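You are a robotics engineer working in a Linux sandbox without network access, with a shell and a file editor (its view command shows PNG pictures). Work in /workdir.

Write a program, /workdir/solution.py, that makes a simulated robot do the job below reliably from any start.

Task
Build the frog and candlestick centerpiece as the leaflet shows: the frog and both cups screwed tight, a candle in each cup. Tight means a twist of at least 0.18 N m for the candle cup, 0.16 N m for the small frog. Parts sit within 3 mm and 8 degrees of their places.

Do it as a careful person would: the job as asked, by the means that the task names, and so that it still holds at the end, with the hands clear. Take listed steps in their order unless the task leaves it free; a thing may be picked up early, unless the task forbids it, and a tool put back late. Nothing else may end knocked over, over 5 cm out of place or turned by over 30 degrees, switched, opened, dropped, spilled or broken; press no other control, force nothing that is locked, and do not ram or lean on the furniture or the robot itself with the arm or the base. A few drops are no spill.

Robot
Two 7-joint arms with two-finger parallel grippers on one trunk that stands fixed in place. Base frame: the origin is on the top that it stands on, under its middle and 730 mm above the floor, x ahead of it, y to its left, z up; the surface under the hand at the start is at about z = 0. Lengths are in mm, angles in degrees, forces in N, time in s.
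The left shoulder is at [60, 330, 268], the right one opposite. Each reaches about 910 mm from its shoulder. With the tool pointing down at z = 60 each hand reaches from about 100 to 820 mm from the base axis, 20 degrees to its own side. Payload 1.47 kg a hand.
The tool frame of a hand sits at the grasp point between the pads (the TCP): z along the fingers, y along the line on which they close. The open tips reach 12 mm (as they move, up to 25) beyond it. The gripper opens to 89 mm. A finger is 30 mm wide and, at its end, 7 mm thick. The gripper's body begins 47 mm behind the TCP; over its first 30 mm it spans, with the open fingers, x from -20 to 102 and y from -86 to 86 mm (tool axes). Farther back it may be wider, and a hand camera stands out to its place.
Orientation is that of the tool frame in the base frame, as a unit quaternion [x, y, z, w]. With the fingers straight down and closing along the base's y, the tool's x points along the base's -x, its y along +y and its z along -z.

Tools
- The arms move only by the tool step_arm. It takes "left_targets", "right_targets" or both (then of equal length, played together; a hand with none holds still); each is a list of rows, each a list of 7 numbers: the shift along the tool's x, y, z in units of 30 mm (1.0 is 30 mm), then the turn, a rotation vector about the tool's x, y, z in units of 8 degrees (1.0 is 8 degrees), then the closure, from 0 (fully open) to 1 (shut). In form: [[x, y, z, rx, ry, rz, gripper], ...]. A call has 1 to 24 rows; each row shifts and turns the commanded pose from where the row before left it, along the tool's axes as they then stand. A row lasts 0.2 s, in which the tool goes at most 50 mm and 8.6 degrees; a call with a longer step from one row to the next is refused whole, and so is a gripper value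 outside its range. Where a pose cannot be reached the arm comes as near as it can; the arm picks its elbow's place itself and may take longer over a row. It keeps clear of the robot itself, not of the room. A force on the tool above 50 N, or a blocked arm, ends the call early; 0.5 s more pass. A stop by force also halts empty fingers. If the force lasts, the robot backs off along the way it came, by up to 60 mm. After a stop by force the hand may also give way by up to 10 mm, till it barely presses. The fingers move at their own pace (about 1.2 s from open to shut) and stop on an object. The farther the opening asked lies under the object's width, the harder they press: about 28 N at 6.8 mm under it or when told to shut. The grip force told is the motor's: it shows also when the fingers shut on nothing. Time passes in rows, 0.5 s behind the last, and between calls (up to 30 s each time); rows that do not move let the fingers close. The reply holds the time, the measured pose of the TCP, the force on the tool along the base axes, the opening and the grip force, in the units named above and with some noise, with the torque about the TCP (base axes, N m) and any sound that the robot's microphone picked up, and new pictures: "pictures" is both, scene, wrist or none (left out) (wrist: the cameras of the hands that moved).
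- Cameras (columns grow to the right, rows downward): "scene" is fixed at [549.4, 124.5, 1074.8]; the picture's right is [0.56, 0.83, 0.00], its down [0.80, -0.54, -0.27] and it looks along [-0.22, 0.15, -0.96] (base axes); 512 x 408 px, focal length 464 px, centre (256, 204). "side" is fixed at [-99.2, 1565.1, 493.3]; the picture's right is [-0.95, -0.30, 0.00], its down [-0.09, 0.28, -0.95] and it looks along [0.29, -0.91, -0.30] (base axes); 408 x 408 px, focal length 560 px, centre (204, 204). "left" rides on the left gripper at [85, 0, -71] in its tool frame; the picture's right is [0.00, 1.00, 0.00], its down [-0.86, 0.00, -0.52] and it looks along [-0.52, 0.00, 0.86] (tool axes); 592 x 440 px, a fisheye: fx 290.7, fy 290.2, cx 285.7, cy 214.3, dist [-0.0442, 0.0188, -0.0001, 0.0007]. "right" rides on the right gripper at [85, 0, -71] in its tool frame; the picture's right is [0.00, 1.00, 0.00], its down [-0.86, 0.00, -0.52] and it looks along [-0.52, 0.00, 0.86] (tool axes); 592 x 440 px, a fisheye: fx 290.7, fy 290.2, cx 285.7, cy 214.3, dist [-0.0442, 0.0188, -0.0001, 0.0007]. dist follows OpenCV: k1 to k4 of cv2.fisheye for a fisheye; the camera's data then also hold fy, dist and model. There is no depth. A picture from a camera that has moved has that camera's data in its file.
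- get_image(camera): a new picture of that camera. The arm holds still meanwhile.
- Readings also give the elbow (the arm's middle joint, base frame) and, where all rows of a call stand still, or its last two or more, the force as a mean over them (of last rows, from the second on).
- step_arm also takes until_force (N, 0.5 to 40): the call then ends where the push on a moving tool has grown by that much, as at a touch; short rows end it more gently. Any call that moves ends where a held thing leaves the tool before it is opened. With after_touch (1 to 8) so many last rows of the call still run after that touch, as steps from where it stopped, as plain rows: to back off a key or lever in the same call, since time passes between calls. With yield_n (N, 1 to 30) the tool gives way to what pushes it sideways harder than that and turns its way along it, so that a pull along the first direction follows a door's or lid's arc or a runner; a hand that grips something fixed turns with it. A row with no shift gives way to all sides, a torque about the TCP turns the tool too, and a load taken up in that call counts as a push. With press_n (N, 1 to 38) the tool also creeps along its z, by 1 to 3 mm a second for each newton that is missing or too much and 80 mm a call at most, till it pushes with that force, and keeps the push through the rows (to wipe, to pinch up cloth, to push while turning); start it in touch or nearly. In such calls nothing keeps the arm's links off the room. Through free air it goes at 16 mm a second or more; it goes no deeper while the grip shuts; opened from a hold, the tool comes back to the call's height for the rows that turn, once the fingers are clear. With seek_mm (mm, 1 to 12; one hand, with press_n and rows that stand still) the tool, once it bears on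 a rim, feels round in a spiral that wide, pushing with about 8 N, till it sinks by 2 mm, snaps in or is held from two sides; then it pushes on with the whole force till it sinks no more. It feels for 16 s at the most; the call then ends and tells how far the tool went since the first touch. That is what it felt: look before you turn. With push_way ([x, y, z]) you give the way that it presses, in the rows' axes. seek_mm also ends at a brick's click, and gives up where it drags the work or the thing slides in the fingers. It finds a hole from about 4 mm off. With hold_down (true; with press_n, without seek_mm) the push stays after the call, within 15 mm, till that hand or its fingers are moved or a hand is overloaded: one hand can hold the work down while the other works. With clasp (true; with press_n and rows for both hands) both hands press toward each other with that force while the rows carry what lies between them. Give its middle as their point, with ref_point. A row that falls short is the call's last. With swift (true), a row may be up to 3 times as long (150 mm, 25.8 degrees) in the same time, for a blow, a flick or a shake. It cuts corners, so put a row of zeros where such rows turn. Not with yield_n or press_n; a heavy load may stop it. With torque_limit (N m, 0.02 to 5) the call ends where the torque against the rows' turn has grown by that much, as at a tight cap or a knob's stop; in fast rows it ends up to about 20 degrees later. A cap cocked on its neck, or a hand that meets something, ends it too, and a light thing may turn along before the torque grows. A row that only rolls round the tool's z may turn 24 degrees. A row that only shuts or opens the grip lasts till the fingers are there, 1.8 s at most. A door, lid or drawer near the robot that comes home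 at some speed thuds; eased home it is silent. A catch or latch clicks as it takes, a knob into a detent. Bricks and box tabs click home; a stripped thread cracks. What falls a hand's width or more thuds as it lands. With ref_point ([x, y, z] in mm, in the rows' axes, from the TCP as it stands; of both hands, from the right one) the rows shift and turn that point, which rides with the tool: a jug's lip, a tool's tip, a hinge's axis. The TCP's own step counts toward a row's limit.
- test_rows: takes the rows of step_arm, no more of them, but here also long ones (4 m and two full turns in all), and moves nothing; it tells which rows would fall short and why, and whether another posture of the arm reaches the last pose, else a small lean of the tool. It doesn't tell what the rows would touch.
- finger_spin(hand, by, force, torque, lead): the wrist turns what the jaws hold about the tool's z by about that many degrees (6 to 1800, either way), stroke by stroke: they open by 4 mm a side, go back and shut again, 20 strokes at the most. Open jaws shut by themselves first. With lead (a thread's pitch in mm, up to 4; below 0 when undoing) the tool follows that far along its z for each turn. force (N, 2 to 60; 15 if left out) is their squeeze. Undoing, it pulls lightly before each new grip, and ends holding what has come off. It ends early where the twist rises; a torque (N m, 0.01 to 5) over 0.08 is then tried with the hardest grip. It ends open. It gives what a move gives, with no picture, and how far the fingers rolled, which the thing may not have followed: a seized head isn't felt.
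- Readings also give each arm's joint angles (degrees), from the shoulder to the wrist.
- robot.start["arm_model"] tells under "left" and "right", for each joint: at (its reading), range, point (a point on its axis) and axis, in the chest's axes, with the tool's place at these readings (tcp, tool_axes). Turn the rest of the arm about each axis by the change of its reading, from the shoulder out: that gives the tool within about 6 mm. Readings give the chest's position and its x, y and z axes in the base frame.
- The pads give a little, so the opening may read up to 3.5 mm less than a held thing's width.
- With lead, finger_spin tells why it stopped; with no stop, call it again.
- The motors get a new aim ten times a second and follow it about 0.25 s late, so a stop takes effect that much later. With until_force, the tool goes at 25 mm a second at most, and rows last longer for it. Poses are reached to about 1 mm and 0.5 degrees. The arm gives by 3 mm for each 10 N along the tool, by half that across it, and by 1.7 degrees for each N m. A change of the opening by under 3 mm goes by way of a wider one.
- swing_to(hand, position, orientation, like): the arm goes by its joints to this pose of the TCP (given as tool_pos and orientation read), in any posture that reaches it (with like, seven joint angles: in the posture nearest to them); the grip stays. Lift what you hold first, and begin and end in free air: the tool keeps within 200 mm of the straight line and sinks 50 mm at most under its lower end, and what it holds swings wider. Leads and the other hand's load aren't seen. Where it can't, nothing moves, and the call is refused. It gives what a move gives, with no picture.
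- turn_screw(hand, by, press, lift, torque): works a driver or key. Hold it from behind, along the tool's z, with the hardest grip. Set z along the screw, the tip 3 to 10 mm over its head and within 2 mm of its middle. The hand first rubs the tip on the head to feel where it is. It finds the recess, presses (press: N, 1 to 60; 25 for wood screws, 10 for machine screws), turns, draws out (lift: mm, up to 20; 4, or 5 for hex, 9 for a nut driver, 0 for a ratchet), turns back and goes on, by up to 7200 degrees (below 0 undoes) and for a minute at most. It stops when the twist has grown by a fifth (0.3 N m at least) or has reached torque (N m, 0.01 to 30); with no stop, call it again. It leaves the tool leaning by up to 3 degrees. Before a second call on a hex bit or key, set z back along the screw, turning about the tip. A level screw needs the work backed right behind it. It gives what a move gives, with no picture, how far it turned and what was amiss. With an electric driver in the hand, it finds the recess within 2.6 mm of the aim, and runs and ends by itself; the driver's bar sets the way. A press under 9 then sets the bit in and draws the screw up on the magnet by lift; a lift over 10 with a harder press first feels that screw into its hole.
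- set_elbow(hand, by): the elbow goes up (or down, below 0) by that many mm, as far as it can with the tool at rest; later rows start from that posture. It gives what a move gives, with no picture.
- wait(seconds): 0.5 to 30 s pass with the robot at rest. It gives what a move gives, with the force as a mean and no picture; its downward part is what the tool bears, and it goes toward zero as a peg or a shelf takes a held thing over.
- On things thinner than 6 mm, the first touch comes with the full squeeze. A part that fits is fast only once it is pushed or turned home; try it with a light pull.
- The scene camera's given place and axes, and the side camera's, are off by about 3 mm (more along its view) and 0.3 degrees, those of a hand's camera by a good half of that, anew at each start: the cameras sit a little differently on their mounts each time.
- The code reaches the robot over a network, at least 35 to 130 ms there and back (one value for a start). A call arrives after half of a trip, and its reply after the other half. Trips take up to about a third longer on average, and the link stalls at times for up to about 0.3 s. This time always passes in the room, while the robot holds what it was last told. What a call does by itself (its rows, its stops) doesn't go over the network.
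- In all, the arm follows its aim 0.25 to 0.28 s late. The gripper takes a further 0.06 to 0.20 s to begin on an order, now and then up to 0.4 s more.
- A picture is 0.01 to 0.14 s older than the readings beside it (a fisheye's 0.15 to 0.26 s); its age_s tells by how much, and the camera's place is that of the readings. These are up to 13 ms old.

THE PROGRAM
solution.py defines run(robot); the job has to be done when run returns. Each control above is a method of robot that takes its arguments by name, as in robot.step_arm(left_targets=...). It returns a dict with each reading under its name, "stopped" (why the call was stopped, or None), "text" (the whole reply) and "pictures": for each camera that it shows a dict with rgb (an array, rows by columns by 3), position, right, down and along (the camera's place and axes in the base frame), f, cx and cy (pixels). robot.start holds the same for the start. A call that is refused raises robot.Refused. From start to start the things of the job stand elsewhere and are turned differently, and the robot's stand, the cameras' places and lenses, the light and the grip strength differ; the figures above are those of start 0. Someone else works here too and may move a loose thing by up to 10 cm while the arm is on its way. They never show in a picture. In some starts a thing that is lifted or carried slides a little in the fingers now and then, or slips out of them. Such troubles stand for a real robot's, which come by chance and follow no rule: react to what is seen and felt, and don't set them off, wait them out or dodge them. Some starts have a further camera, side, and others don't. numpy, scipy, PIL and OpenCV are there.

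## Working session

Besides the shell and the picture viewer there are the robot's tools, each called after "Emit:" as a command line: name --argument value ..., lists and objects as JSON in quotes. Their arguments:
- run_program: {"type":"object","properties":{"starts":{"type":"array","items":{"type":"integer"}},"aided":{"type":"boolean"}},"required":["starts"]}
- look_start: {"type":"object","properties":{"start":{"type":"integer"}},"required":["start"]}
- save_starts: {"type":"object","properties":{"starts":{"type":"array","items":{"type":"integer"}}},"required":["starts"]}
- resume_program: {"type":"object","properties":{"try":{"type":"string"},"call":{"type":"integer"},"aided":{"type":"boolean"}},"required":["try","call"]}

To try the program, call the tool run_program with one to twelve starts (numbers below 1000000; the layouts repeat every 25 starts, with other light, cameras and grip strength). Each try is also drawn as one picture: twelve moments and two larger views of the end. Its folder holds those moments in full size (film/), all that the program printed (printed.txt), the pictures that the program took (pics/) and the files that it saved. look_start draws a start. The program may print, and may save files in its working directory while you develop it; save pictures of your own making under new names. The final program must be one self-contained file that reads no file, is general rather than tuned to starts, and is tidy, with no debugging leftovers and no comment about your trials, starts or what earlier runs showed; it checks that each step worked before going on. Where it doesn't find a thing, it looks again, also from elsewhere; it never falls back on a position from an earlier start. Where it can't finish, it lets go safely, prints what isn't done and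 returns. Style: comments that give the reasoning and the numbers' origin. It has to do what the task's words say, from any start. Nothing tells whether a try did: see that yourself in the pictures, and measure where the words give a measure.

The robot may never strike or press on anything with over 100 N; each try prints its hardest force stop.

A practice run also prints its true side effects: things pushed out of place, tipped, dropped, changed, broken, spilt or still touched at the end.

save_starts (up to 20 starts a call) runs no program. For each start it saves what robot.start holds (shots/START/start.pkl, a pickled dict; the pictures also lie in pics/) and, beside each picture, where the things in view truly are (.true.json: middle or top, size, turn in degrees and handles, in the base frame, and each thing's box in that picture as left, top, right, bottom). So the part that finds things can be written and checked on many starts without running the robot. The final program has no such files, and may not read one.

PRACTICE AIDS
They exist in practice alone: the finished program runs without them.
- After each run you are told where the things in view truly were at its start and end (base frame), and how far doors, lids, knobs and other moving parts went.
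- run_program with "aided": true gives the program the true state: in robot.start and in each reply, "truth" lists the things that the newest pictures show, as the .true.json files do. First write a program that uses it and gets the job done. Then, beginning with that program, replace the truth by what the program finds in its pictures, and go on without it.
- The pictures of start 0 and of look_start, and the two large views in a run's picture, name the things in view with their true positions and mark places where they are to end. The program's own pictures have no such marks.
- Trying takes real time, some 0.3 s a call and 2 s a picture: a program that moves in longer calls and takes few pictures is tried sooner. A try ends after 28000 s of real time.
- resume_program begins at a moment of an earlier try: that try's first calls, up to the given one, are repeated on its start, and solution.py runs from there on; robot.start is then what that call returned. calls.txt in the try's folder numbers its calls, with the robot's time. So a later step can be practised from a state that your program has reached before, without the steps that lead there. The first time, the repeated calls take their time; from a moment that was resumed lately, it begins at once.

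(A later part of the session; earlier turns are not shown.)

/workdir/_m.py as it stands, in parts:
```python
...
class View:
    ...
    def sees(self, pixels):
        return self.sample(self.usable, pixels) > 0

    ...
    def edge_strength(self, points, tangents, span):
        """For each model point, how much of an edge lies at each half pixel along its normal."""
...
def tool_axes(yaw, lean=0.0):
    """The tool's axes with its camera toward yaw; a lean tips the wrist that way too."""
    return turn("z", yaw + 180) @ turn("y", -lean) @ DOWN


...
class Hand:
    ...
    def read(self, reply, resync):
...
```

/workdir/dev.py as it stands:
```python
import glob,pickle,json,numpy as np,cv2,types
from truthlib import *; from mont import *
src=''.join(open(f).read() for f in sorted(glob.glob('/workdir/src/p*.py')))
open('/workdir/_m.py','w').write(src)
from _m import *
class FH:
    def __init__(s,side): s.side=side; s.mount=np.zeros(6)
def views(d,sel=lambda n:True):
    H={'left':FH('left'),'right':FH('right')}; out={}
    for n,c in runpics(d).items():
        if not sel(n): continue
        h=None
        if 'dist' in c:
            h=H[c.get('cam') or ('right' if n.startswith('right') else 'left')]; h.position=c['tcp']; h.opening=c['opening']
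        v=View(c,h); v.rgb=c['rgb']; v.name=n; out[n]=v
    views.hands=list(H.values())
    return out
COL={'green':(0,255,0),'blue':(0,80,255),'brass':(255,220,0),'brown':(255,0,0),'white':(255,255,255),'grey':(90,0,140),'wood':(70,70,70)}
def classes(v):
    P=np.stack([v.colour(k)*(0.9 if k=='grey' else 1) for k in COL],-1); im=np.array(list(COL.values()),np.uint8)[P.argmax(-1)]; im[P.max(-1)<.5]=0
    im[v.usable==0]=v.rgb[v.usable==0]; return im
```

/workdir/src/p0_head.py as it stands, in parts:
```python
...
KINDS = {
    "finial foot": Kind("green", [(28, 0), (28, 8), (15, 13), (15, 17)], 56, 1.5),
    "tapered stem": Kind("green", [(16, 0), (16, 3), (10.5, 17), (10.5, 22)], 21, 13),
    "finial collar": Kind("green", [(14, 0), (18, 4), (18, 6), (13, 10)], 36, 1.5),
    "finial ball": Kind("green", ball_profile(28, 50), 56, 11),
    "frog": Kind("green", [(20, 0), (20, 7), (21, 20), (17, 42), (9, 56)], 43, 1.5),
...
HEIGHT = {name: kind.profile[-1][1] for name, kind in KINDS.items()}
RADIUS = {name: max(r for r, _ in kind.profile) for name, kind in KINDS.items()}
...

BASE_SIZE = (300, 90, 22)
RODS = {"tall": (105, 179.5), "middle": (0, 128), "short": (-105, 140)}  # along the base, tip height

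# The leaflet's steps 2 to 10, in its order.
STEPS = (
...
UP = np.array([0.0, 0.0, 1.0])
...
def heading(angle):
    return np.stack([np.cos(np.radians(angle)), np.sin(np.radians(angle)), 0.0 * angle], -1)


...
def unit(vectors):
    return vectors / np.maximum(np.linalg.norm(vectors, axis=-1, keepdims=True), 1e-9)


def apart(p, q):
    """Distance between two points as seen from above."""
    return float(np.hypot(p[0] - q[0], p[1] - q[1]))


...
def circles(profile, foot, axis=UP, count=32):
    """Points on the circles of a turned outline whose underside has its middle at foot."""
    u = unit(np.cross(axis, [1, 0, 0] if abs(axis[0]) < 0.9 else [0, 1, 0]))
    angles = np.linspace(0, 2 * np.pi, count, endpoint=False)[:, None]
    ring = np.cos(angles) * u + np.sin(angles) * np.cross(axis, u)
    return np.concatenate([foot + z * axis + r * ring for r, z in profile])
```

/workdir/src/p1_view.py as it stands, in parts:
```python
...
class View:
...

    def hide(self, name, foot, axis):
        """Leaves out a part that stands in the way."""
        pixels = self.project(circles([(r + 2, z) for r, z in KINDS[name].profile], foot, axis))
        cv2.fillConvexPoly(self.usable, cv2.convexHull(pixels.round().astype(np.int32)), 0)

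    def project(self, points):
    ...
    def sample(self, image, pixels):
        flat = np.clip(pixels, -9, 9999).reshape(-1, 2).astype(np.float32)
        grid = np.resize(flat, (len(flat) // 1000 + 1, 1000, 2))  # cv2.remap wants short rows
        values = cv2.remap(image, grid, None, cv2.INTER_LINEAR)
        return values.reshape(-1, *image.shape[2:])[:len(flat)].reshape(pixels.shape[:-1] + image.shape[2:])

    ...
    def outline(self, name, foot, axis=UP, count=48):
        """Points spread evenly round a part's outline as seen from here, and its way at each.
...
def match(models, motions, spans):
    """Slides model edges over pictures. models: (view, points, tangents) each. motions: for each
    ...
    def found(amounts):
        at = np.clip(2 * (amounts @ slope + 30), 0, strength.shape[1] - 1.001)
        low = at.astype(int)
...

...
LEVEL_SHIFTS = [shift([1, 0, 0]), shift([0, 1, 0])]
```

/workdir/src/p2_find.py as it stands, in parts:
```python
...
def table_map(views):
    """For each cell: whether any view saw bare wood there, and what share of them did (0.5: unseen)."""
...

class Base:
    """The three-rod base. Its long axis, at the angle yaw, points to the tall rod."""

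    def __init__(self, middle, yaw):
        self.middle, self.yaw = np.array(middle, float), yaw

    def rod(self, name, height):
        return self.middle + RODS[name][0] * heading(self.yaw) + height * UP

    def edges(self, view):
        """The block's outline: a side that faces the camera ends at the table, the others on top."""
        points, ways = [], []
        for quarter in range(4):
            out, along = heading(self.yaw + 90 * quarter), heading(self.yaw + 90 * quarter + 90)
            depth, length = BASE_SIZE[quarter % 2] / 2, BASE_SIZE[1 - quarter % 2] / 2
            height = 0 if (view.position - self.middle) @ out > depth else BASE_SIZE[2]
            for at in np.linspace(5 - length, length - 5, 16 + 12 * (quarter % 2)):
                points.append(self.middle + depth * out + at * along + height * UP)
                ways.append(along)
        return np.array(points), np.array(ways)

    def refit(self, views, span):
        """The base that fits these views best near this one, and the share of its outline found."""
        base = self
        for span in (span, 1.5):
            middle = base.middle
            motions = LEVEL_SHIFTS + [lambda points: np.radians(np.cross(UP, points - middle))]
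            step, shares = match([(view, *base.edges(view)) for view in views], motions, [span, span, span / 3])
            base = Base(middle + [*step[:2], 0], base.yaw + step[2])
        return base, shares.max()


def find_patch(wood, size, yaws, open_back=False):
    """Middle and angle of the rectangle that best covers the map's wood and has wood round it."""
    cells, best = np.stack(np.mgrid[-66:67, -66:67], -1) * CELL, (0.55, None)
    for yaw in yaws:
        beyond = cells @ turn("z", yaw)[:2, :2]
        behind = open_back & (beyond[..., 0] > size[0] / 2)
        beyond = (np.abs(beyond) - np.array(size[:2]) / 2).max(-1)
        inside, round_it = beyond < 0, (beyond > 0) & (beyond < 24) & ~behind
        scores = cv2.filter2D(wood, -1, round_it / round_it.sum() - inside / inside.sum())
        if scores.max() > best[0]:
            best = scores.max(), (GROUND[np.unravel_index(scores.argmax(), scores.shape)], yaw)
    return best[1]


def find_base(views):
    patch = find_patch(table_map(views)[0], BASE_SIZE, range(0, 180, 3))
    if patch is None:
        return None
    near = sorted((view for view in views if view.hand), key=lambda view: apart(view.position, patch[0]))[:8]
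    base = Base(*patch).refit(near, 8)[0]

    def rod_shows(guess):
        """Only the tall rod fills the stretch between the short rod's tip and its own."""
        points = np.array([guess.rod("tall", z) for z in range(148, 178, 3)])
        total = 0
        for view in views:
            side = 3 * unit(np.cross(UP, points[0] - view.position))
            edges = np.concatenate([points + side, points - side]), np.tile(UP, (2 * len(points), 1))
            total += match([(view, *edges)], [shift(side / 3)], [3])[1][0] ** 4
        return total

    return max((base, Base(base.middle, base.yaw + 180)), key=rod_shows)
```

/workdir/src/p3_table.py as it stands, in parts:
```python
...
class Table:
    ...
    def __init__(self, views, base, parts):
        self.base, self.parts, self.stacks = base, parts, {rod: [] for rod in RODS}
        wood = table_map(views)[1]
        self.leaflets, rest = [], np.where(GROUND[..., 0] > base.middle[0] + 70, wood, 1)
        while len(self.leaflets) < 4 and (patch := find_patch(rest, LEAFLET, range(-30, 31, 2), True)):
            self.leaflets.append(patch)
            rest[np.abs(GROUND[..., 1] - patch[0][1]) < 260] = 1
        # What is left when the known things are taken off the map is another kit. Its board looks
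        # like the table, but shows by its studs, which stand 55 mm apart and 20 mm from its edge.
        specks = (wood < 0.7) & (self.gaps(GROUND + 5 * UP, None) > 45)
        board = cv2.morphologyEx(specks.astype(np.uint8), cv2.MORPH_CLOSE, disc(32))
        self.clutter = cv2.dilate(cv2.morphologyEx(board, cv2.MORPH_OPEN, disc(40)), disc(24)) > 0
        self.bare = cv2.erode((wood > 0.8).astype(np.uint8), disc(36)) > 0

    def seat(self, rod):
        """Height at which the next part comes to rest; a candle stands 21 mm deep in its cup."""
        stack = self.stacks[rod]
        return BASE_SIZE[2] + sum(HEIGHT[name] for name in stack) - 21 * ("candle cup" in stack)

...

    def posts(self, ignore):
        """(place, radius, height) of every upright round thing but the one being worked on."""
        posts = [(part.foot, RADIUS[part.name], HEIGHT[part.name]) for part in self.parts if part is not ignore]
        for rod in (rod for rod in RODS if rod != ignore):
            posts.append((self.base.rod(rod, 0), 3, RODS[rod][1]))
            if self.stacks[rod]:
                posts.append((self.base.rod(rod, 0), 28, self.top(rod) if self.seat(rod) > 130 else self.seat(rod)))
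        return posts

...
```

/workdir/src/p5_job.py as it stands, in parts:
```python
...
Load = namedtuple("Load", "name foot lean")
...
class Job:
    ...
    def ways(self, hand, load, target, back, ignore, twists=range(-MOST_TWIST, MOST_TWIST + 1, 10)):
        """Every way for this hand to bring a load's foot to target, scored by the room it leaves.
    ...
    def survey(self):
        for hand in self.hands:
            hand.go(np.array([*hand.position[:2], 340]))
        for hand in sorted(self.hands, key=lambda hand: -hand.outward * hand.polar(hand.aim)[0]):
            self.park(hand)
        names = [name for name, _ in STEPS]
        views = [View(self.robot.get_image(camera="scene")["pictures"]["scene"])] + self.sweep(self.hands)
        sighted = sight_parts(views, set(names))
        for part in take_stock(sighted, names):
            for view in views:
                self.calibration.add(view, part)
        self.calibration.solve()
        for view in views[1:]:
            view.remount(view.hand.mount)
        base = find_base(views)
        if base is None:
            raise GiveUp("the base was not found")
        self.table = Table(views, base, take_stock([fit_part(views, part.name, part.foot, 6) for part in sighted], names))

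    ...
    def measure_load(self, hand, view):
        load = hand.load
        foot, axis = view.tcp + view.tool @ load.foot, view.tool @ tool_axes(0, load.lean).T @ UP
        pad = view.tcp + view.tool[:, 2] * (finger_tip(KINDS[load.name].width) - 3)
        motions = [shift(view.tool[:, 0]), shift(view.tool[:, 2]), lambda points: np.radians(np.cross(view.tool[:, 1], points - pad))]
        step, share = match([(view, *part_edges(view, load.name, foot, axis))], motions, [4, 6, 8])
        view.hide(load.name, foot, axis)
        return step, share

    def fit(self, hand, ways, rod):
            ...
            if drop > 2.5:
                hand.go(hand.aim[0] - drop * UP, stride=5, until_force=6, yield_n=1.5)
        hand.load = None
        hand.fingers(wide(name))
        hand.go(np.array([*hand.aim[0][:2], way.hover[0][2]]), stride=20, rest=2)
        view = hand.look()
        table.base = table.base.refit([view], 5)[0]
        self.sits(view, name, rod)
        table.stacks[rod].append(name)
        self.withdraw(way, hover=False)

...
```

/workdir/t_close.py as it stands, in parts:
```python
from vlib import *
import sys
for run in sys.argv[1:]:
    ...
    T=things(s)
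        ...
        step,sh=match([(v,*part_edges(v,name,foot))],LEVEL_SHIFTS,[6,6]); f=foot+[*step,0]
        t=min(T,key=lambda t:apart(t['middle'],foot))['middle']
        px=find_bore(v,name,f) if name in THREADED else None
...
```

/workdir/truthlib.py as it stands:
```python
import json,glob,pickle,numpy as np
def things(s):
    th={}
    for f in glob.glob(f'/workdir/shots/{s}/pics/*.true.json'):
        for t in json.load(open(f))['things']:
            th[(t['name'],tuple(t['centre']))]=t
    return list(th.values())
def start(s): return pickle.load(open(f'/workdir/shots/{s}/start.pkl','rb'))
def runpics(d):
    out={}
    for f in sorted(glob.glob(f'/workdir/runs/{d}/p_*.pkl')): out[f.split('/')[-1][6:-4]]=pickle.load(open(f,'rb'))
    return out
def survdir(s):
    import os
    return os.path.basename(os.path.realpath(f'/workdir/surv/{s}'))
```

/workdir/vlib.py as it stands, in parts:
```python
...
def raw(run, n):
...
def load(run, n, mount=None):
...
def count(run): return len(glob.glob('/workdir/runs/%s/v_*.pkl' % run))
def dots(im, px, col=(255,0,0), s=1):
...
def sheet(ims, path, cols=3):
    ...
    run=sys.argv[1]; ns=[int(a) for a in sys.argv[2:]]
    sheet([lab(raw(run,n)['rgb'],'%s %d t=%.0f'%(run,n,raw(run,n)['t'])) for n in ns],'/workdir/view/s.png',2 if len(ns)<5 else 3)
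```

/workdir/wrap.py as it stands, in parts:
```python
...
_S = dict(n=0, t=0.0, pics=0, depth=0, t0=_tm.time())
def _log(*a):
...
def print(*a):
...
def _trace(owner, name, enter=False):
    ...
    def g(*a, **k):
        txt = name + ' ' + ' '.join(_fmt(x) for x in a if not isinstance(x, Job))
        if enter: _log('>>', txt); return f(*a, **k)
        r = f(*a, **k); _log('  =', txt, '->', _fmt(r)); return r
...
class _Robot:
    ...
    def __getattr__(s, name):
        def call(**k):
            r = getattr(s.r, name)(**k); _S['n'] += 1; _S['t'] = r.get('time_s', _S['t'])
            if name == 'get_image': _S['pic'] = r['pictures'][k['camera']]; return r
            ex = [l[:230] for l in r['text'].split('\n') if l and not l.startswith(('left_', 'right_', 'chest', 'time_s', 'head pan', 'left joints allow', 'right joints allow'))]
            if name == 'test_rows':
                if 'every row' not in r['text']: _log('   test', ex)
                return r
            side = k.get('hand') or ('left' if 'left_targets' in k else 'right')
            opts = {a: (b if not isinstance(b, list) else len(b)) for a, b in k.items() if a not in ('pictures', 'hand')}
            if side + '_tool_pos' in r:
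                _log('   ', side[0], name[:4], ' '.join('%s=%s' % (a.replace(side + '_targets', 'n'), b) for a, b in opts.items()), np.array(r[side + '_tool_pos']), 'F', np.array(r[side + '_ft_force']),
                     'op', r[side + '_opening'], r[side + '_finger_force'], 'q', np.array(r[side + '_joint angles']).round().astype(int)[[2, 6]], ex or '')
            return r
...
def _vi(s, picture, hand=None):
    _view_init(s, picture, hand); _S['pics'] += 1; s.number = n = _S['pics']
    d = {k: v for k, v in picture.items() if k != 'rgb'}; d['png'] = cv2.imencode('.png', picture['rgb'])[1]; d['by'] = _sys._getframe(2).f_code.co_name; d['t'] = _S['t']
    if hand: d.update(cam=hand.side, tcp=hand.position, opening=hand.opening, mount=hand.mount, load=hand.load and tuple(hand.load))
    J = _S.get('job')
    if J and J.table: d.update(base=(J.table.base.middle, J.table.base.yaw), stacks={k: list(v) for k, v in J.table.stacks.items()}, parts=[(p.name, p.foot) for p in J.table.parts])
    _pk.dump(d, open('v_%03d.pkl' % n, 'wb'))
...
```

```bash
cd /workdir && sed -i "s/t\['middle'\]/t['centre']/; s/)\['middle'\]/)['centre']/" t_close.py && python3 -c "
from truthlib import *
print(things(0)[:2])" && python3 t_close.py 020_start0 020_start1 | head -84
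```

```text
[{'name': 'three-rod base', 'centre': [345.0, 381.0, 90.0], 'size': [300.0, 90.0, 180.0], 'yaw': -89.0, 'tilt': 0, 'foot_top_z': [0.0, 180.0], 'box': [26, 20, 316, 136]}, {'name': 'round foot', 'centre': [486.0, 611.0, 9.0], 'size': [50.0, 50.0, 18.0], 'yaw': -21.0, 'tilt': 0, 'foot_top_z': [0.0, 18.0], 'box': [350, 158, 388, 197]}]
t0 24 10 finial foot    share 0.74 col 1.00 edge err [-0.2 -0. ] bore [ 0.7 -0.1]
t0 25 6 finial foot    share 0.53 col 1.00 edge err [-0.6  0.3] bore [0.2 0.4]
t0 29 10 tapered stem   share 0.63 col 1.00 edge err [-1.3  0.2] bore [-0.8  0.4]
t0 30 6 tapered stem   share 0.64 col 0.98 edge err [-1.3  0.3] bore [-0.9  0.4]
t0 34 10 finial collar  share 0.58 col 1.00 edge err [-0.4 -0.6] bore [-0.  -0.7]
t0 35 6 finial collar  share 0.46 col 0.75 edge err [-2.8  0.3] bore None
t0 39 10 finial ball    share 0.82 col 1.00 edge err [-0.3  0.8] bore [-0.   0.6]
t0 40 6 finial ball    share 0.53 col 0.99 edge err [-1.   0.8] bore [-0.6  0.9]
t0 44 10 frog           share 0.48 col 0.74 edge err - bore None
t0 45 6 frog           share 0.44 col 0.65 edge err - bore None
t0 49 10 round foot     share 0.59 col 1.00 edge err [-0.3  0.3] bore [0.2 0.6]
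t0 50 6 round foot     share 0.55 col 1.00 edge err [-0.5  0.4] bore [-0.3  0.4]
t0 54 10 ball bead      share 0.70 col 0.99 edge err [0.2 0.6] bore [0.6 0.6]
t0 55 6 ball bead      share 0.71 col 0.98 edge err [-0.7  0.8] bore [-0.2  0.9]
t0 59 10 vase spindle   share 0.76 col 1.00 edge err [-0.6  0.3] bore [-0.2  0.3]
t0 60 6 vase spindle   share 0.65 col 1.00 edge err [-0.6  0.3] bore [-0.8  0.4]
t0 64 10 spacer ring    share 0.67 col 1.00 edge err [-1.1  0.2] bore [-0.1  0.3]
t0 65 6 spacer ring    share 0.54 col 1.00 edge err [-0.8  0.1] bore [ 0.2 -0.1]
t0 69 10 spool spindle  share 0.55 col 0.98 edge err [-0.   0.5] bore [-0.9  0.7]
t0 70 6 spool spindle  share 0.40 col 0.94 edge err [-1.4  0.8] bore [-0.2  0.9]
t0 74 10 drip pan       share 0.82 col 1.00 edge err [-0.2 -0.1] bore [0.1 0. ]
t0 75 6 drip pan       share 0.64 col 1.00 edge err [-0.3 -0.3] bore [-0.5 -0.1]
t0 79 10 round foot     share 0.55 col 1.00 edge err [-0.5  0.9] bore [0.1 0.5]
t0 80 6 round foot     share 0.56 col 1.00 edge err [-0.3  0.4] bore [-0.2  0.2]
t0 84 10 vase spindle   share 0.61 col 0.97 edge err [-0.5  0.7] bore [0.  0.9]
t0 85 6 vase spindle   share 0.70 col 0.26 edge err [-0.1  1. ] bore [0. 1.]
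t0 89 10 ball bead      share 0.63 col 0.97 edge err [-0.5 -0.1] bore [-0.1 -0.1]
t0 90 6 ball bead      share 0.76 col 0.73 edge err [-0.7  0.2] bore [-0.   0.1]
t0 94 10 drip pan       share 0.70 col 1.00 edge err [-0.1 -0.1] bore [0.3 0.2]
t0 95 6 drip pan       share 0.63 col 1.00 edge err [0.4 0.5] bore [0.4 0.5]
t0 99 10 candle cup     share 0.56 col 0.90 edge err - bore None
t0 100 6 candle cup     share 0.56 col 1.00 edge err - bore None
t0 104 10 candle cup     share 0.54 col 1.00 edge err - bore None
t0 105 6 candle cup     share 0.51 col 0.88 edge err - bore None
t0 106 10 candle cup     share 0.55 col 0.86 edge err - bore None
t0 107 6 candle cup     share 0.57 col 1.00 edge err - bore None
t0 111 10 candle         share 0.78 col 1.00 edge err [ 1.1 -0.2] bore None
t0 112 6 candle         share 0.57 col 0.91 edge err [-1.2 -0.1] bore None
t0 116 10 candle         share 0.83 col 1.00 edge err - bore None
t0 117 6 candle         share 0.61 col 1.00 edge err - bore None
t1 24 10 finial foot    share 0.66 col 1.00 edge err [-0.9  0.2] bore [0.  0.3]
t1 25 6 finial foot    share 0.04 col 0.00 edge err [ 4.1 -5. ] bore None
t1 26 10 finial foot    share 0.00 col 0.00 edge err [ 3.3 -5.1] bore None
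t1 27 10 finial foot    share 0.64 col 0.99 edge err - bore [ 29.6 -89.5]
t1 28 6 finial foot    share 0.52 col 0.97 edge err - bore [ 30.1 -89.1]
t1 32 10 tapered stem   share 0.65 col 1.00 edge err [-0.2  0.2] bore [0.3 0.4]
t1 33 6 tapered stem   share 0.55 col 0.99 edge err [ 0.1 -0. ] bore [0.6 0.2]
t1 37 10 finial collar  share 0.63 col 1.00 edge err [0.1 0.8] bore [0.2 0.6]
t1 38 6 finial collar  share 0.51 col 0.79 edge err [-2.4  0.8] bore None
t1 42 10 finial ball    share 0.78 col 1.00 edge err [-0.2  0.9] bore [-0.   0.8]
t1 43 6 finial ball    share 0.69 col 0.99 edge err [-1.   0.8] bore [-0.9  0.9]
t1 47 10 frog           share 0.49 col 0.70 edge err - bore None
t1 48 6 frog           share 0.42 col 0.55 edge err - bore None
t1 49 10 frog           share 0.47 col 0.73 edge err - bore None
t1 50 6 frog           share 0.47 col 0.66 edge err - bore None
t1 54 10 round foot     share 0.58 col 1.00 edge err [-0.3  0.1] bore [0. 0.]
t1 55 6 round foot     share 0.50 col 1.00 edge err [-1.2 -0.3] bore [-0.8 -0.3]
t1 59 10 ball bead      share 0.73 col 0.95 edge err [-0.6  0.4] bore [-0.4  0.6]
t1 60 6 ball bead      share 0.80 col 0.77 edge err [-1.1  0.4] bore [-0.6  0.6]
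t1 64 10 vase spindle   share 0.70 col 1.00 edge err [-0.2 -0. ] bore [0.1 0. ]
t1 65 6 vase spindle   share 0.61 col 0.33 edge err [-0.2  0.4] bore [-0.3  0.4]
t1 69 10 spacer ring    share 0.76 col 1.00 edge err [-0.4  0.1] bore [0.4 0. ]
t1 70 6 spacer ring    share 0.70 col 1.00 edge err [-0.4  0.3] bore [0.3 0. ]
t1 74 10 spool spindle  share 0.57 col 0.98 edge err [ 1.2 -0.2] bore [ 0.5 -0.1]
t1 75 6 spool spindle  share 0.51 col 0.73 edge err [-0.6  0.3] bore [0.2 0.3]
t1 79 10 drip pan       share 0.79 col 1.00 edge err [ 0.5 -0.1] bore [0.7 0.2]
t1 80 6 drip pan       share 0.60 col 1.00 edge err [ 0.6 -0.3] bore [ 0.6 -0. ]
t1 84 10 round foot     share 0.57 col 1.00 edge err [-0.7  0.5] bore [-0.2  0.4]
t1 85 6 round foot     share 0.58 col 1.00 edge err [-0.4  0.7] bore [-0.   0.6]
t1 89 10 vase spindle   share 0.69 col 1.00 edge err [-1.2 -0.1] bore [-0.4  0. ]
t1 90 6 vase spindle   share 0.56 col 0.92 edge err [-1.2  0. ] bore [-1.4  0. ]
t1 94 10 ball bead      share 0.75 col 0.77 edge err [-0.2  0.5] bore [0.  0.4]
t1 95 6 ball bead      share 0.69 col 0.50 edge err [-0.7  0.3] bore [-0.1  0.1]
t1 99 10 drip pan       share 0.77 col 1.00 edge err [0.2 0.6] bore [0.5 0.7]
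t1 100 6 drip pan       share 0.56 col 1.00 edge err [-0.2  0.6] bore [0.3 0.6]
t1 104 10 candle cup     share 0.49 col 0.90 edge err - bore None
t1 105 6 candle cup     share 0.60 col 1.00 edge err - bore None
t1 109 10 candle cup     share 0.54 col 0.92 edge err - bore None
t1 110 6 candle cup     share 0.42 col 1.00 edge err - bore None
t1 114 10 candle         share 0.71 col 0.79 edge err - bore None
t1 115 6 candle         share 0.63 col 0.54 edge err - bore None
t1 119 10 candle         share 0.50 col 0.52 edge err [0.2 0.1] bore None
t1 120 6 candle         share 0.58 col -0.11 edge err [-1.1  0.1] bore None
t1 121 10 candle         share 0.55 col 0.52 edge err [-0.1  0. ] bore None
```

```bash
cd /workdir && python3 - <<'E'
p='src/p2_find.py'; s=open(p).read()
a=s.index("class Base:"); b=s.index("def find_patch")
s=s[:a]+'''class Base:
    """The three-rod base and what is on its rods. Its long axis, at yaw, points to the tall rod."""

    def __init__(self, middle, yaw, stacks):
        self.middle, self.yaw, self.stacks = np.array(middle, float), yaw, stacks

    def rod(self, rod, height):
        return self.middle + RODS[rod][0] * heading(self.yaw) + height * UP

    def layers(self, rod):
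        """(name, height of its underside) for each part on a rod."""
        height = BASE_SIZE[2]
        for name in self.stacks[rod]:
            yield name, height - CUP_DEPTH * (name == "candle")
            height += HEIGHT[name]

    def stack_top(self, rod):
        return max([BASE_SIZE[2]] + [height + HEIGHT[name] for name, height in self.layers(rod)])

    def seat(self, rod):
        """Height at which the next part comes to rest."""
        return self.stack_top(rod) - CUP_DEPTH * (self.stacks[rod][-1:] == ["candle cup"])

    def top(self, rod):
        return max(RODS[rod][1], self.stack_top(rod))

    def block_edges(self, view):
        """A side of the block that faces the camera ends at the table, the others end on top."""
        for quarter in range(4):
            out, along = heading(self.yaw + 90 * quarter), heading(self.yaw + 90 * quarter + 90)
            depth, length = BASE_SIZE[quarter % 2] / 2, BASE_SIZE[1 - quarter % 2] / 2
            height = 0 if (view.position - self.middle) @ out > depth else BASE_SIZE[2]
            stations = np.linspace(5 - length, length - 5, 16 + 12 * (quarter % 2))[:, None]
            yield self.middle + depth * out + stations * along + height * UP, np.tile(along, (len(stations), 1))

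    def rod_edges(self, view, rod, lowest):
        points = self.rod(rod, np.arange(RODS[rod][1] - 2, lowest, -6)[:, None])
        side = ROD_RADIUS * unit(np.cross(UP, self.rod(rod, 0) - view.position))
        return np.concatenate([points + side, points - side]), np.tile(UP, (2 * len(points), 1))

    def edges(self, view):
        """What shows of the parts on the rods, of the bare rods and of the block."""
        covered, shown = np.zeros_like(view.usable), []

        def show(points, ways):
            free = view.sample(covered, view.project(points)) == 0
            shown.append((points[free], ways[free]))

        parts = [(name, self.rod(rod, height)) for rod in RODS for name, height in self.layers(rod)]
        for rod in (rod for rod in RODS if self.stack_top(rod) < RODS[rod][1] - 20):
            show(*self.rod_edges(view, rod, self.stack_top(rod) + 15))
        for name, foot in sorted(parts, key=lambda part: np.linalg.norm(part[1] - view.position)):
            if name != "frog":  # the only part that isn't round
                show(*view.outline(name, foot, count=24))
            view.paint(covered, name, foot, UP, 1)
        for side in self.block_edges(view):
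            show(*side)
        return tuple(np.concatenate(column) for column in zip(*shown))

    def refit(self, views, span):
        """The base that fits these views best near this one, and the share of its outline found."""
        base = self
        for span in (span, 1.5):
            middle = base.middle
            motions = LEVEL_SHIFTS + [lambda points: np.radians(np.cross(UP, points - middle))]
            step, shares = match([(view, *base.edges(view)) for view in views], motions, [span, span, span / 3])
            base = Base(middle + [*step[:2], 0], base.yaw + step[2], self.stacks)
        return base, shares.max()


'''+s[b:]
a=s.index("def find_base")
s=s[:a]+'''def find_base(views, stacks):
    patch = find_patch(table_map(views)[0], BASE_SIZE, range(0, 180, 3))
    if patch is None:
        return None
    near = sorted((view for view in views if view.hand), key=lambda view: apart(view.position, patch[0]))[:8]
    fits = [Base(patch[0], patch[1] + half, stacks).refit(near, 8) for half in (0, 180)]

    def tall_rod_shows(fit):
        """Only the tall rod fills the stretch between the short rod's tip and its own."""
        return sum(match([(view, *fit[0].rod_edges(view, "tall", RODS["short"][1] + 6))], LEVEL_SHIFTS, [2, 2])[1][0] ** 4
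                   for view in views)

    return max(fits, key=(lambda fit: fit[1]) if stacks["tall"] else tall_rod_shows)[0]
'''
open(p,'w').write(s)

p='src/p0_head.py'; s=open(p).read()
s=s.replace("BASE_SIZE = (300, 90, 22)\n","BASE_SIZE = (300, 90, 22)\nROD_RADIUS = 3\nCUP_DEPTH = 21\n")
open(p,'w').write(s)

p='src/p1_view.py'; s=open(p).read()
s=s.replace('''    def hide(self, name, foot, axis):
        """Leaves out a part that stands in the way."""
        pixels = self.project(circles([(r + 2, z) for r, z in KINDS[name].profile], foot, axis))
        cv2.fillConvexPoly(self.usable, cv2.convexHull(pixels.round().astype(np.int32)), 0)
''','''    def paint(self, mask, name, foot, axis, value):
        """Marks what a part hides, with 2 mm to spare."""
        pixels = self.project(circles([(r + 2, z) for r, z in KINDS[name].profile], foot, axis))
        cv2.fillConvexPoly(mask, cv2.convexHull(pixels.round().astype(np.int32)), value)
''')
open(p,'w').write(s)

p='src/p3_table.py'; s=open(p).read()
a=s.index("    def seat(self, rod)"); b=s.index("    def posts")
s=s[:a]+s[b:]
s=s.replace("self.base, self.parts, self.stacks = base, parts, {rod: [] for rod in RODS}","self.base, self.parts = base, parts")
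s=s.replace('''            posts.append((self.base.rod(rod, 0), 3, RODS[rod][1]))
            if self.stacks[rod]:
                posts.append((self.base.rod(rod, 0), 28, self.top(rod) if self.seat(rod) > 130 else self.seat(rod)))
''','''            at = self.base.rod(rod, 0)
            posts.append((at, ROD_RADIUS, RODS[rod][1]))
            posts += [(at, RADIUS[name], height + HEIGHT[name]) for name, height in self.base.layers(rod)]
''')
open(p,'w').write(s)

p='src/p5_job.py'; s=open(p).read()
for w in ('top','seat'):
    s=s.replace('table.%s('%w,'table.base.%s('%w)
s=s.replace('table.stacks','table.base.stacks').replace('view.hide(load.name, foot, axis)','view.paint(view.usable, load.name, foot, axis, 0)')
s=s.replace("base = find_base(views)","base = find_base(views, {rod: [] for rod in RODS})")
open(p,'w').write(s)
p='wrap.py'; s=open(p).read()
s=s.replace("J.table.stacks","J.table.base.stacks")
s=s.replace("if name == 'get_image': _S['pic'] = r['pictures'][k['camera']]; return r","if name == 'get_image': _S['truth'] = r.get('truth'); return r")
s=s.replace("d['t'] = _S['t']","d['t'] = _S['t']; d['truth'] = _S.get('truth')")
s=s.replace("if enter: _log('>>', txt)","if enter: _log('>>', txt, '(real %.0f)' % (_tm.time() - _S['t0']) if name == 'do_step' else '')")
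s=s.replace("'op', r[side + '_opening']","'T%.2f' % r[side + '_torque'][2], 'op', r[side + '_opening']")
open(p,'w').write(s)
E
cat > t_refit.py <<'E'
from vlib import *
import sys,time
for run in sys.argv[1:]:
    for n in range(24,count(run)+1):
        d=raw(run,n)
        if d['by']!='fit': continue
        v=load(run,n); b=Base(*d['base'],d['stacks'])
        if d['load']:
            l=M.Load(*d['load']); v.paint(v.usable,l.name,v.tcp+v.tool@l.foot,v.tool@tool_axes(0,l.lean).T@UP,0)
        else: continue
        t=time.time(); r,sh=b.refit([v],6); t=time.time()-t
        w=Base(b.middle+[25,20,0],b.yaw,b.stacks).refit([v],6)[1]; w2=Base(r.middle,r.yaw+8,b.stacks).refit([v],6)[1]; w3=Base(r.middle+14*heading(r.yaw),r.yaw,b.stacks).refit([v],6)[1]
        print(n,'%-14s'%l.name,np.round(b.middle[:2],1),'%.1f'%b.yaw,'->',np.round(r.middle[:2],1),'%.1f'%r.yaw,'share %.2f wrong %.2f %.2f %.2f'%(sh,w,w2,w3),'%.2fs'%t)
E
python3 t_refit.py 020_start0 020_start1
```

```text
26 finial foot    [345.1 380.9] 91.0 -> [345.4 380.3] 90.8 share 0.43 wrong 0.10 0.19 0.28 0.10s
27 finial foot    [345.6 379.2] 91.0 -> [344.5 381. ] 90.9 share 0.50 wrong 0.12 0.23 0.37 0.10s
31 tapered stem   [345.9 379.3] 90.8 -> [345.5 380. ] 90.7 share 0.43 wrong 0.15 0.28 0.28 0.07s
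32 tapered stem   [345.9 379.3] 90.8 -> [344.6 381.1] 90.9 share 0.47 wrong 0.13 0.25 0.30 0.07s
36 finial collar  [345.9 379.3] 90.8 -> [345.3 380.7] 91.1 share 0.46 wrong 0.12 0.31 0.28 0.09s
37 finial collar  [345.3 379. ] 91.1 -> [345.3 381. ] 91.2 share 0.46 wrong 0.13 0.25 0.32 0.07s
41 finial ball    [345.9 379.6] 90.8 -> [345.3 381.4] 91.2 share 0.43 wrong 0.14 0.22 0.26 0.08s
42 finial ball    [345.9 379.6] 90.8 -> [345.6 380. ] 90.9 share 0.38 wrong 0.14 0.24 0.26 0.08s
46 frog           [341.8 379.4] 91.0 -> [345.  380.3] 90.9 share 0.66 wrong 0.24 0.39 0.43 0.07s
47 frog           [345. 380.] 91.0 -> [345.4 380.5] 91.0 share 0.58 wrong 0.24 0.40 0.45 0.07s
51 round foot     [339.7 377.5] 87.3 -> [345.9 376.6] 84.9 share 0.42 wrong 0.10 0.27 0.29 0.06s
52 round foot     [342.6 377.3] 83.3 -> [344.1 377.5] 82.9 share 0.47 wrong 0.16 0.26 0.30 0.07s
56 ball bead      [342.2 377.3] 83.4 -> [344.1 377.3] 83.4 share 0.55 wrong 0.20 0.29 0.30 0.07s
57 ball bead      [342.2 377.3] 83.4 -> [342.8 376.9] 83.3 share 0.52 wrong 0.17 0.25 0.30 0.08s
61 vase spindle   [342.2 377.3] 83.4 -> [343.9 377.1] 83.5 share 0.55 wrong 0.19 0.26 0.29 0.08s
62 vase spindle   [342.2 377.3] 83.4 -> [342.7 377. ] 83.4 share 0.53 wrong 0.18 0.27 0.30 0.10s
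66 spacer ring    [342.2 377.3] 83.4 -> [344.4 377.1] 83.5 share 0.55 wrong 0.17 0.32 0.25 0.09s
67 spacer ring    [342.2 377.3] 83.4 -> [343.3 377.1] 83.1 share 0.51 wrong 0.17 0.26 0.29 0.10s
71 spool spindle  [342.2 377.3] 83.4 -> [343.8 377.1] 83.6 share 0.55 wrong 0.17 0.29 0.25 0.11s
72 spool spindle  [342.2 377.3] 83.4 -> [343.8 377.4] 83.8 share 0.52 wrong 0.19 0.25 0.27 0.13s
76 drip pan       [342.2 377.3] 83.4 -> [344.3 377.1] 83.3 share 0.54 wrong 0.17 0.23 0.25 0.09s
77 drip pan       [342.2 377.3] 83.4 -> [342.8 377.2] 83.4 share 0.54 wrong 0.17 0.27 0.29 0.09s
81 round foot     [341.7 377.3] 83.4 -> [344.5 376.9] 83.5 share 0.46 wrong 0.10 0.26 0.25 0.14s
82 round foot     [341.2 378.4] 83.5 -> [344.2 377.4] 83.6 share 0.43 wrong 0.11 0.25 0.26 0.11s
86 vase spindle   [341.2 378.4] 83.5 -> [344.2 377.2] 83.4 share 0.51 wrong 0.11 0.28 0.26 0.17s
87 vase spindle   [341.2 378.4] 83.5 -> [344.3 377.2] 83.4 share 0.47 wrong 0.12 0.27 0.27 0.14s
91 ball bead      [341.2 378.4] 83.5 -> [344.6 377.8] 83.5 share 0.47 wrong 0.12 0.24 0.26 0.14s
92 ball bead      [341.5 378.8] 83.4 -> [344.1 377.7] 83.5 share 0.46 wrong 0.12 0.25 0.29 0.15s
96 drip pan       [341.5 378.8] 83.4 -> [344.  378.1] 83.5 share 0.45 wrong 0.12 0.23 0.28 0.14s
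97 drip pan       [340.3 378.9] 83.5 -> [343.4 378.5] 83.3 share 0.49 wrong 0.13 0.23 0.24 0.13s
101 candle cup     [340.3 378.9] 83.5 -> [344.1 377. ] 83.7 share 0.63 wrong 0.15 0.28 0.26 0.11s
102 candle cup     [345.7 376.9] 83.5 -> [344.4 376.7] 83.7 share 0.60 wrong 0.16 0.22 0.28 0.11s
108 candle cup     [340.4 376.8] 83.8 -> [342.2 377.4] 84.2 share 0.67 wrong 0.13 0.16 0.34 0.09s
109 candle cup     [341.9 370.7] 84.1 -> [342.1 377.7] 84.3 share 0.63 wrong 0.12 0.21 0.34 0.08s
113 candle         [339.5 372.9] 83.5 -> [341.7 377.6] 83.4 share 0.49 wrong 0.12 0.22 0.25 0.14s
114 candle         [338.6 378.6] 83.3 -> [341.8 377.2] 83.4 share 0.45 wrong 0.11 0.26 0.24 0.15s
118 candle         [336.6 379.5] 82.4 -> [339.3 378.4] 82.6 share 0.56 wrong 0.16 0.26 0.24 0.15s
119 candle         [336.9 378.1] 82.7 -> [339.  377.8] 82.7 share 0.58 wrong 0.15 0.23 0.24 0.16s
29 finial foot    [ 321.4 -129.2] 269.8 -> [ 321.2 -129.9] 269.2 share 0.47 wrong 0.09 0.23 0.30 0.05s
30 finial foot    [ 319.6 -130.2] 269.9 -> [ 321.2 -130.3] 269.1 share 0.41 wrong 0.10 0.20 0.25 0.05s
34 tapered stem   [ 319.6 -130.2] 269.9 -> [ 321.7 -129.7] 269.9 share 0.48 wrong 0.16 0.31 0.33 0.06s
35 tapered stem   [ 319.6 -130.2] 269.9 -> [ 321.6 -130. ] 269.4 share 0.43 wrong 0.16 0.32 0.29 0.07s
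39 finial collar  [ 319.6 -130.2] 269.9 -> [ 321.6 -129.8] 269.9 share 0.46 wrong 0.16 0.25 0.29 0.09s
40 finial collar  [ 319.2 -130.1] 269.8 -> [ 321.6 -129.7] 269.6 share 0.43 wrong 0.13 0.28 0.26 0.09s
44 finial ball    [ 319.2 -130.1] 269.8 -> [ 320.9 -130.1] 269.3 share 0.43 wrong 0.12 0.31 0.24 0.08s
45 finial ball    [ 319.8 -130.1] 269.8 -> [ 321.5 -130.1] 269.2 share 0.42 wrong 0.09 0.32 0.23 0.08s
51 frog           [ 319.2 -130.1] 269.8 -> [ 320.8 -129.5] 269.6 share 0.58 wrong 0.15 0.39 0.35 0.07s
52 frog           [ 320.9 -129.1] 269.6 -> [ 320.5 -129.1] 269.6 share 0.46 wrong 0.20 0.33 0.27 0.06s
56 round foot     [ 321.6 -128.1] 269.9 -> [ 322.  -129.3] 270.1 share 0.45 wrong 0.06 0.30 0.29 0.07s
57 round foot     [ 318.6 -128.7] 270.0 -> [ 321.6 -129.4] 270.2 share 0.46 wrong 0.08 0.20 0.28 0.07s
61 ball bead      [ 318.6 -128.7] 270.0 -> [ 321.  -130.3] 269.5 share 0.51 wrong 0.13 0.25 0.28 0.09s
62 ball bead      [ 318.6 -128.7] 270.0 -> [ 321.5 -129.5] 269.8 share 0.46 wrong 0.10 0.22 0.29 0.09s
66 vase spindle   [ 319.2 -128.7] 270.0 -> [ 321.1 -130.3] 269.5 share 0.51 wrong 0.16 0.26 0.27 0.10s
67 vase spindle   [ 318.6 -128.1] 270.0 -> [ 320.6 -130.4] 269.8 share 0.51 wrong 0.12 0.24 0.29 0.08s
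71 spacer ring    [ 318.8 -128.8] 269.9 -> [ 321.5 -130.1] 269.6 share 0.48 wrong 0.11 0.24 0.27 0.07s
72 spacer ring    [ 319.3 -128.8] 269.9 -> [ 321.4 -130. ] 269.8 share 0.46 wrong 0.11 0.23 0.27 0.08s
76 spool spindle  [ 318.5 -128.3] 269.8 -> [ 321.1 -129.8] 269.6 share 0.50 wrong 0.12 0.22 0.26 0.10s
77 spool spindle  [ 318.5 -128.8] 269.8 -> [ 321.  -129.5] 269.5 share 0.49 wrong 0.12 0.22 0.27 0.09s
81 drip pan       [ 318.5 -131.3] 269.8 -> [ 320.7 -129.7] 269.7 share 0.49 wrong 0.11 0.22 0.25 0.09s
82 drip pan       [ 318.5 -128.9] 269.8 -> [ 320.7 -129.8] 269.5 share 0.50 wrong 0.11 0.20 0.26 0.09s
86 round foot     [ 318.5 -130.6] 269.8 -> [ 320.5 -130.7] 269.6 share 0.57 wrong 0.16 0.31 0.38 0.07s
87 round foot     [ 320.2 -131.5] 269.4 -> [ 320.  -131.1] 269.8 share 0.59 wrong 0.14 0.30 0.43 0.07s
91 vase spindle   [ 320.2 -131.5] 269.4 -> [ 320.3 -130.4] 269.7 share 0.61 wrong 0.11 0.26 0.32 0.09s
92 vase spindle   [ 320.1 -130.9] 269.5 -> [ 320.4 -130.7] 269.8 share 0.59 wrong 0.13 0.28 0.34 0.09s
96 ball bead      [ 320.1 -130.9] 269.5 -> [ 320.6 -130.5] 269.6 share 0.55 wrong 0.11 0.25 0.31 0.10s
97 ball bead      [ 320.1 -131.5] 269.5 -> [ 320.1 -131.3] 269.8 share 0.55 wrong 0.11 0.24 0.30 0.10s
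101 drip pan       [ 320.1 -131.5] 269.5 -> [ 320.6 -130.7] 269.6 share 0.60 wrong 0.16 0.22 0.28 0.09s
102 drip pan       [ 320.  -130.9] 269.6 -> [ 320.8 -131.4] 269.5 share 0.55 wrong 0.14 0.24 0.33 0.08s
106 candle cup     [ 320.  -130.9] 269.6 -> [ 320.5 -129.8] 269.9 share 0.65 wrong 0.14 0.23 0.26 0.11s
107 candle cup     [ 320.7 -128.2] 269.9 -> [ 320.9 -129.6] 269.9 share 0.61 wrong 0.14 0.23 0.28 0.11s
111 candle cup     [ 319.5 -127.2] 269.7 -> [ 320.  -130.1] 269.5 share 0.62 wrong 0.13 0.23 0.31 0.13s
112 candle cup     [ 320. -130.] 269.5 -> [ 319.8 -130.4] 269.5 share 0.58 wrong 0.11 0.24 0.31 0.10s
116 candle         [ 320.2 -130.1] 269.9 -> [ 320.6 -130.2] 269.6 share 0.57 wrong 0.14 0.24 0.28 0.12s
117 candle         [ 319.4 -129.7] 269.5 -> [ 320.3 -130.2] 269.5 share 0.61 wrong 0.13 0.26 0.29 0.11s
```

```bash
cd /workdir && cat > t_ov.py <<'E'
from vlib import *
import sys
run=sys.argv[1]; ims=[]
for n in map(int,sys.argv[2:]):
    v=load(run,n); d=v.d; b=Base(*d['base'],d['stacks'])
    if d['load']:
        l=M.Load(*d['load']); v.paint(v.usable,l.name,v.tcp+v.tool@l.foot,v.tool@tool_axes(0,l.lean).T@UP,0)
    r,sh=b.refit([v],6); P,W=r.edges(v); px=v.project(P); st=v.edge_strength(P,W,2)[0][:,4]
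    im=cv2.resize(v.rgb,None,fx=3,fy=3,interpolation=cv2.INTER_CUBIC); k=v.sees(px)
    dots(im,px[k&(st>.4)],(0,255,255),3); dots(im,px[k&(st<=.4)],(255,0,0),3)
    ims.append(im[100:800])
sheet(ims,'view/s.png',1)
E
python3 t_ov.py 020_start1 29 96
```

```text
(no output)
```

View /workdir/view/s.png

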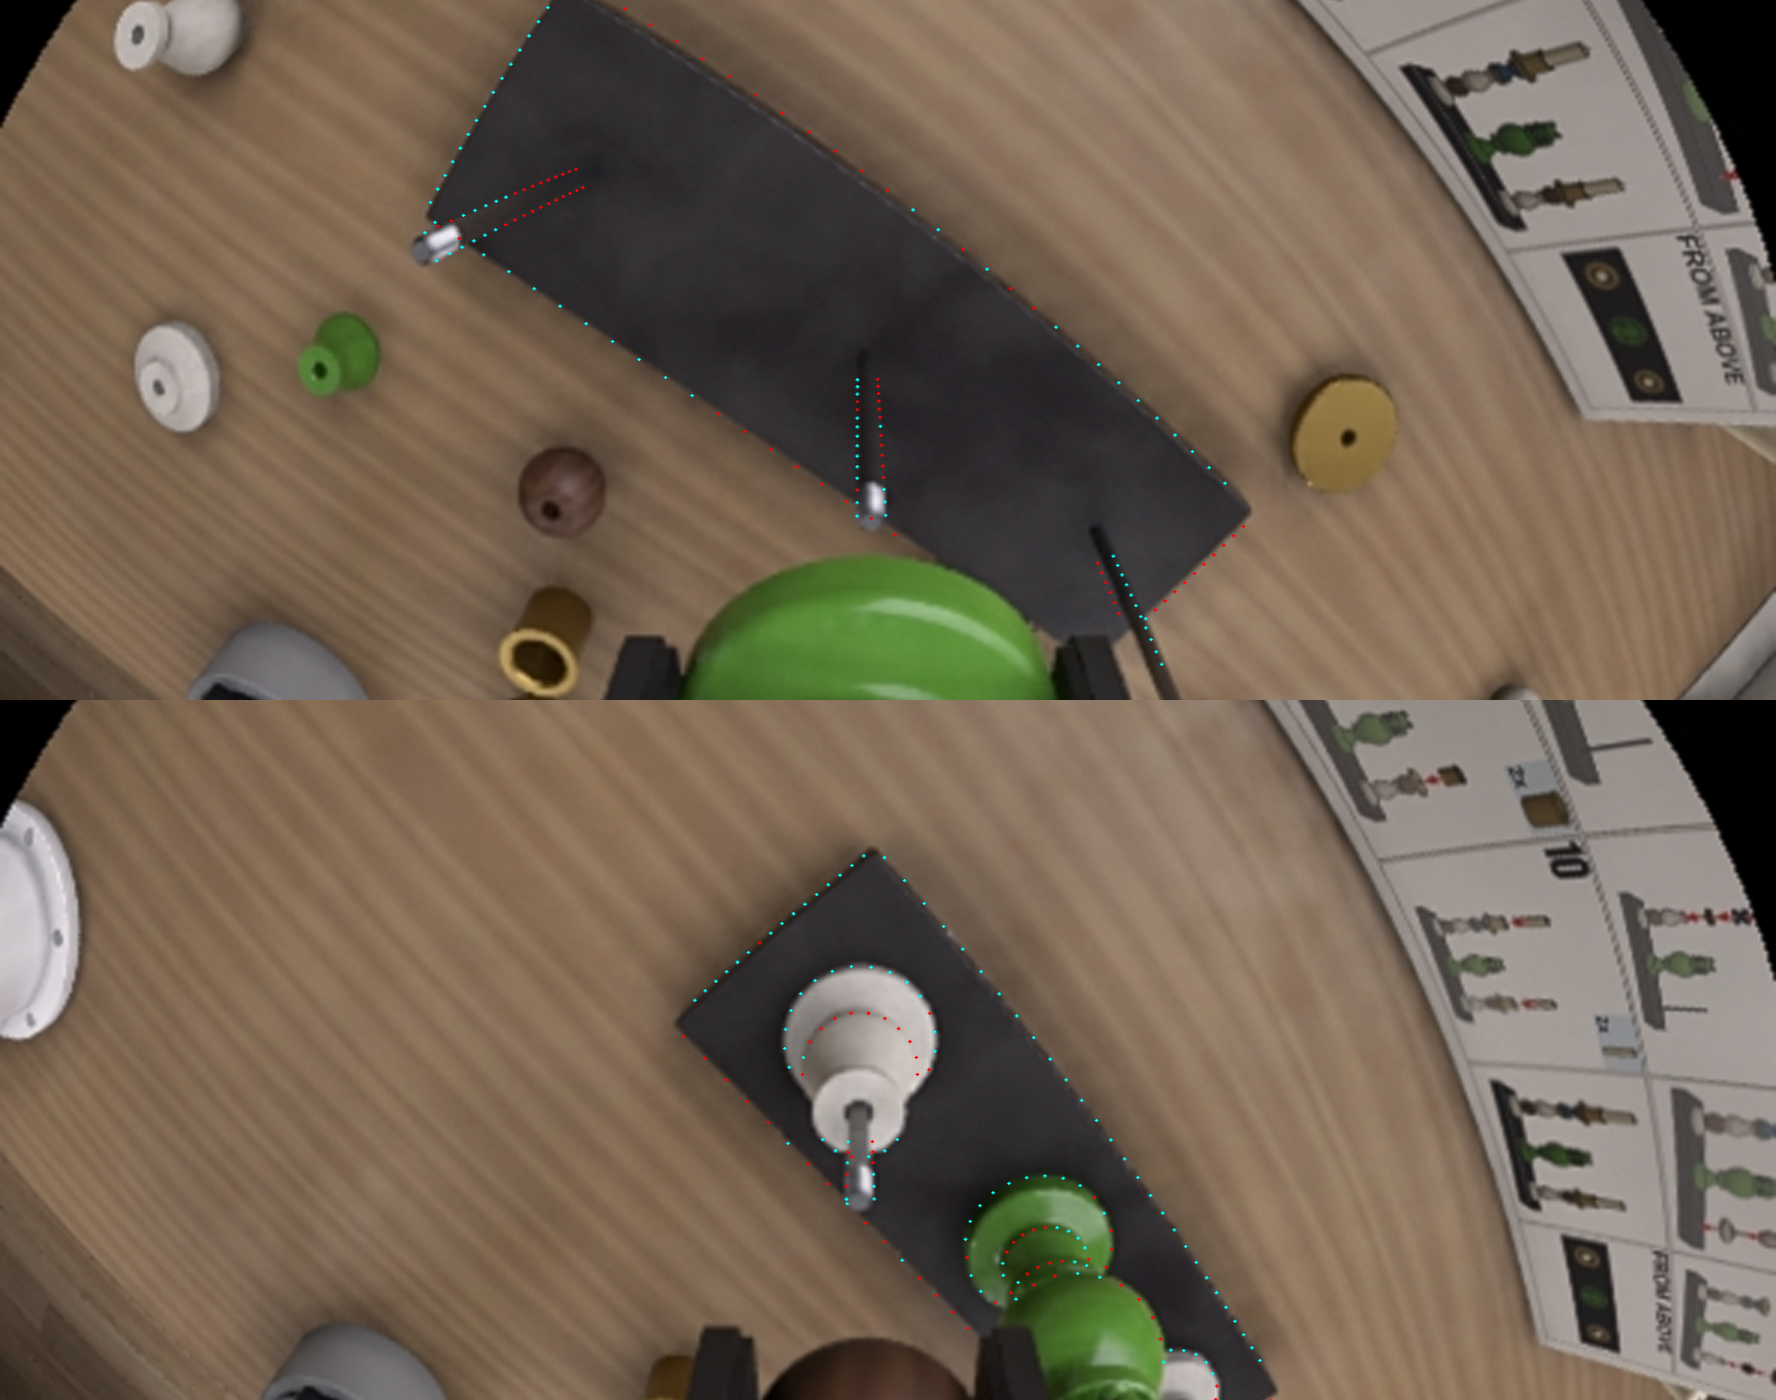

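```bash
cd /workdir && cat > t_inset.py <<'E'
from vlib import *
import sys,time
V=[]
for run in ('020_start0','020_start1'):
    for n in range(24,count(run)+1,2):
        d=raw(run,n)
        if d['by']!='fit' or not d['load']: continue
        v=load(run,n); b=Base(*d['base'],d['stacks'])
        l=M.Load(*d['load']); v.paint(v.usable,l.name,v.tcp+v.tool@l.foot,v.tool@tool_axes(0,l.lean).T@UP,0)
        V.append((v,b.refit([v],6)[0]))
for size,rr in (((300,90,22),3),((299,89,22),3),((298,88,22),3),((297,87,22),3),((298.5,88.5,21),3),((299,89,21),3),((298,89,21),3),((298.5,88.5,21.5),3),((298.5,88.5,21.5),2.6)):
    M.BASE_SIZE=(size[0],size[1],22); M.ROD_RADIUS=rr
    def be(self,view,size=size):
        for quarter in range(4):
            out, along = heading(self.yaw + 90 * quarter), heading(self.yaw + 90 * quarter + 90)
            depth, length = size[quarter % 2] / 2, size[1 - quarter % 2] / 2
            height = 0 if (view.position - self.middle) @ out > depth else size[2]
            stations = np.linspace(5 - length, length - 5, 16 + 12 * (quarter % 2))[:, None]
            yield self.middle + depth * out + stations * along + height * UP, np.tile(along, (len(stations), 1))
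    Base.block_edges=be
    S=[b.refit([v],3)[1] for v,b in V]; print(size,rr,'mean %.3f min %.2f'%(np.mean(S),min(S)))
E
python3 t_inset.py
```

```text
(300, 90, 22) 3 mean 0.510 min 0.38
(299, 89, 22) 3 mean 0.572 min 0.43
(298, 88, 22) 3 mean 0.610 min 0.50
(297, 87, 22) 3 mean 0.614 min 0.49
(298.5, 88.5, 21) 3 mean 0.613 min 0.49
(299, 89, 21) 3 mean 0.604 min 0.49
(298, 89, 21) 3 mean 0.601 min 0.49
(298.5, 88.5, 21.5) 3 mean 0.609 min 0.50
(298.5, 88.5, 21.5) 2.6 mean 0.634 min 0.49
```

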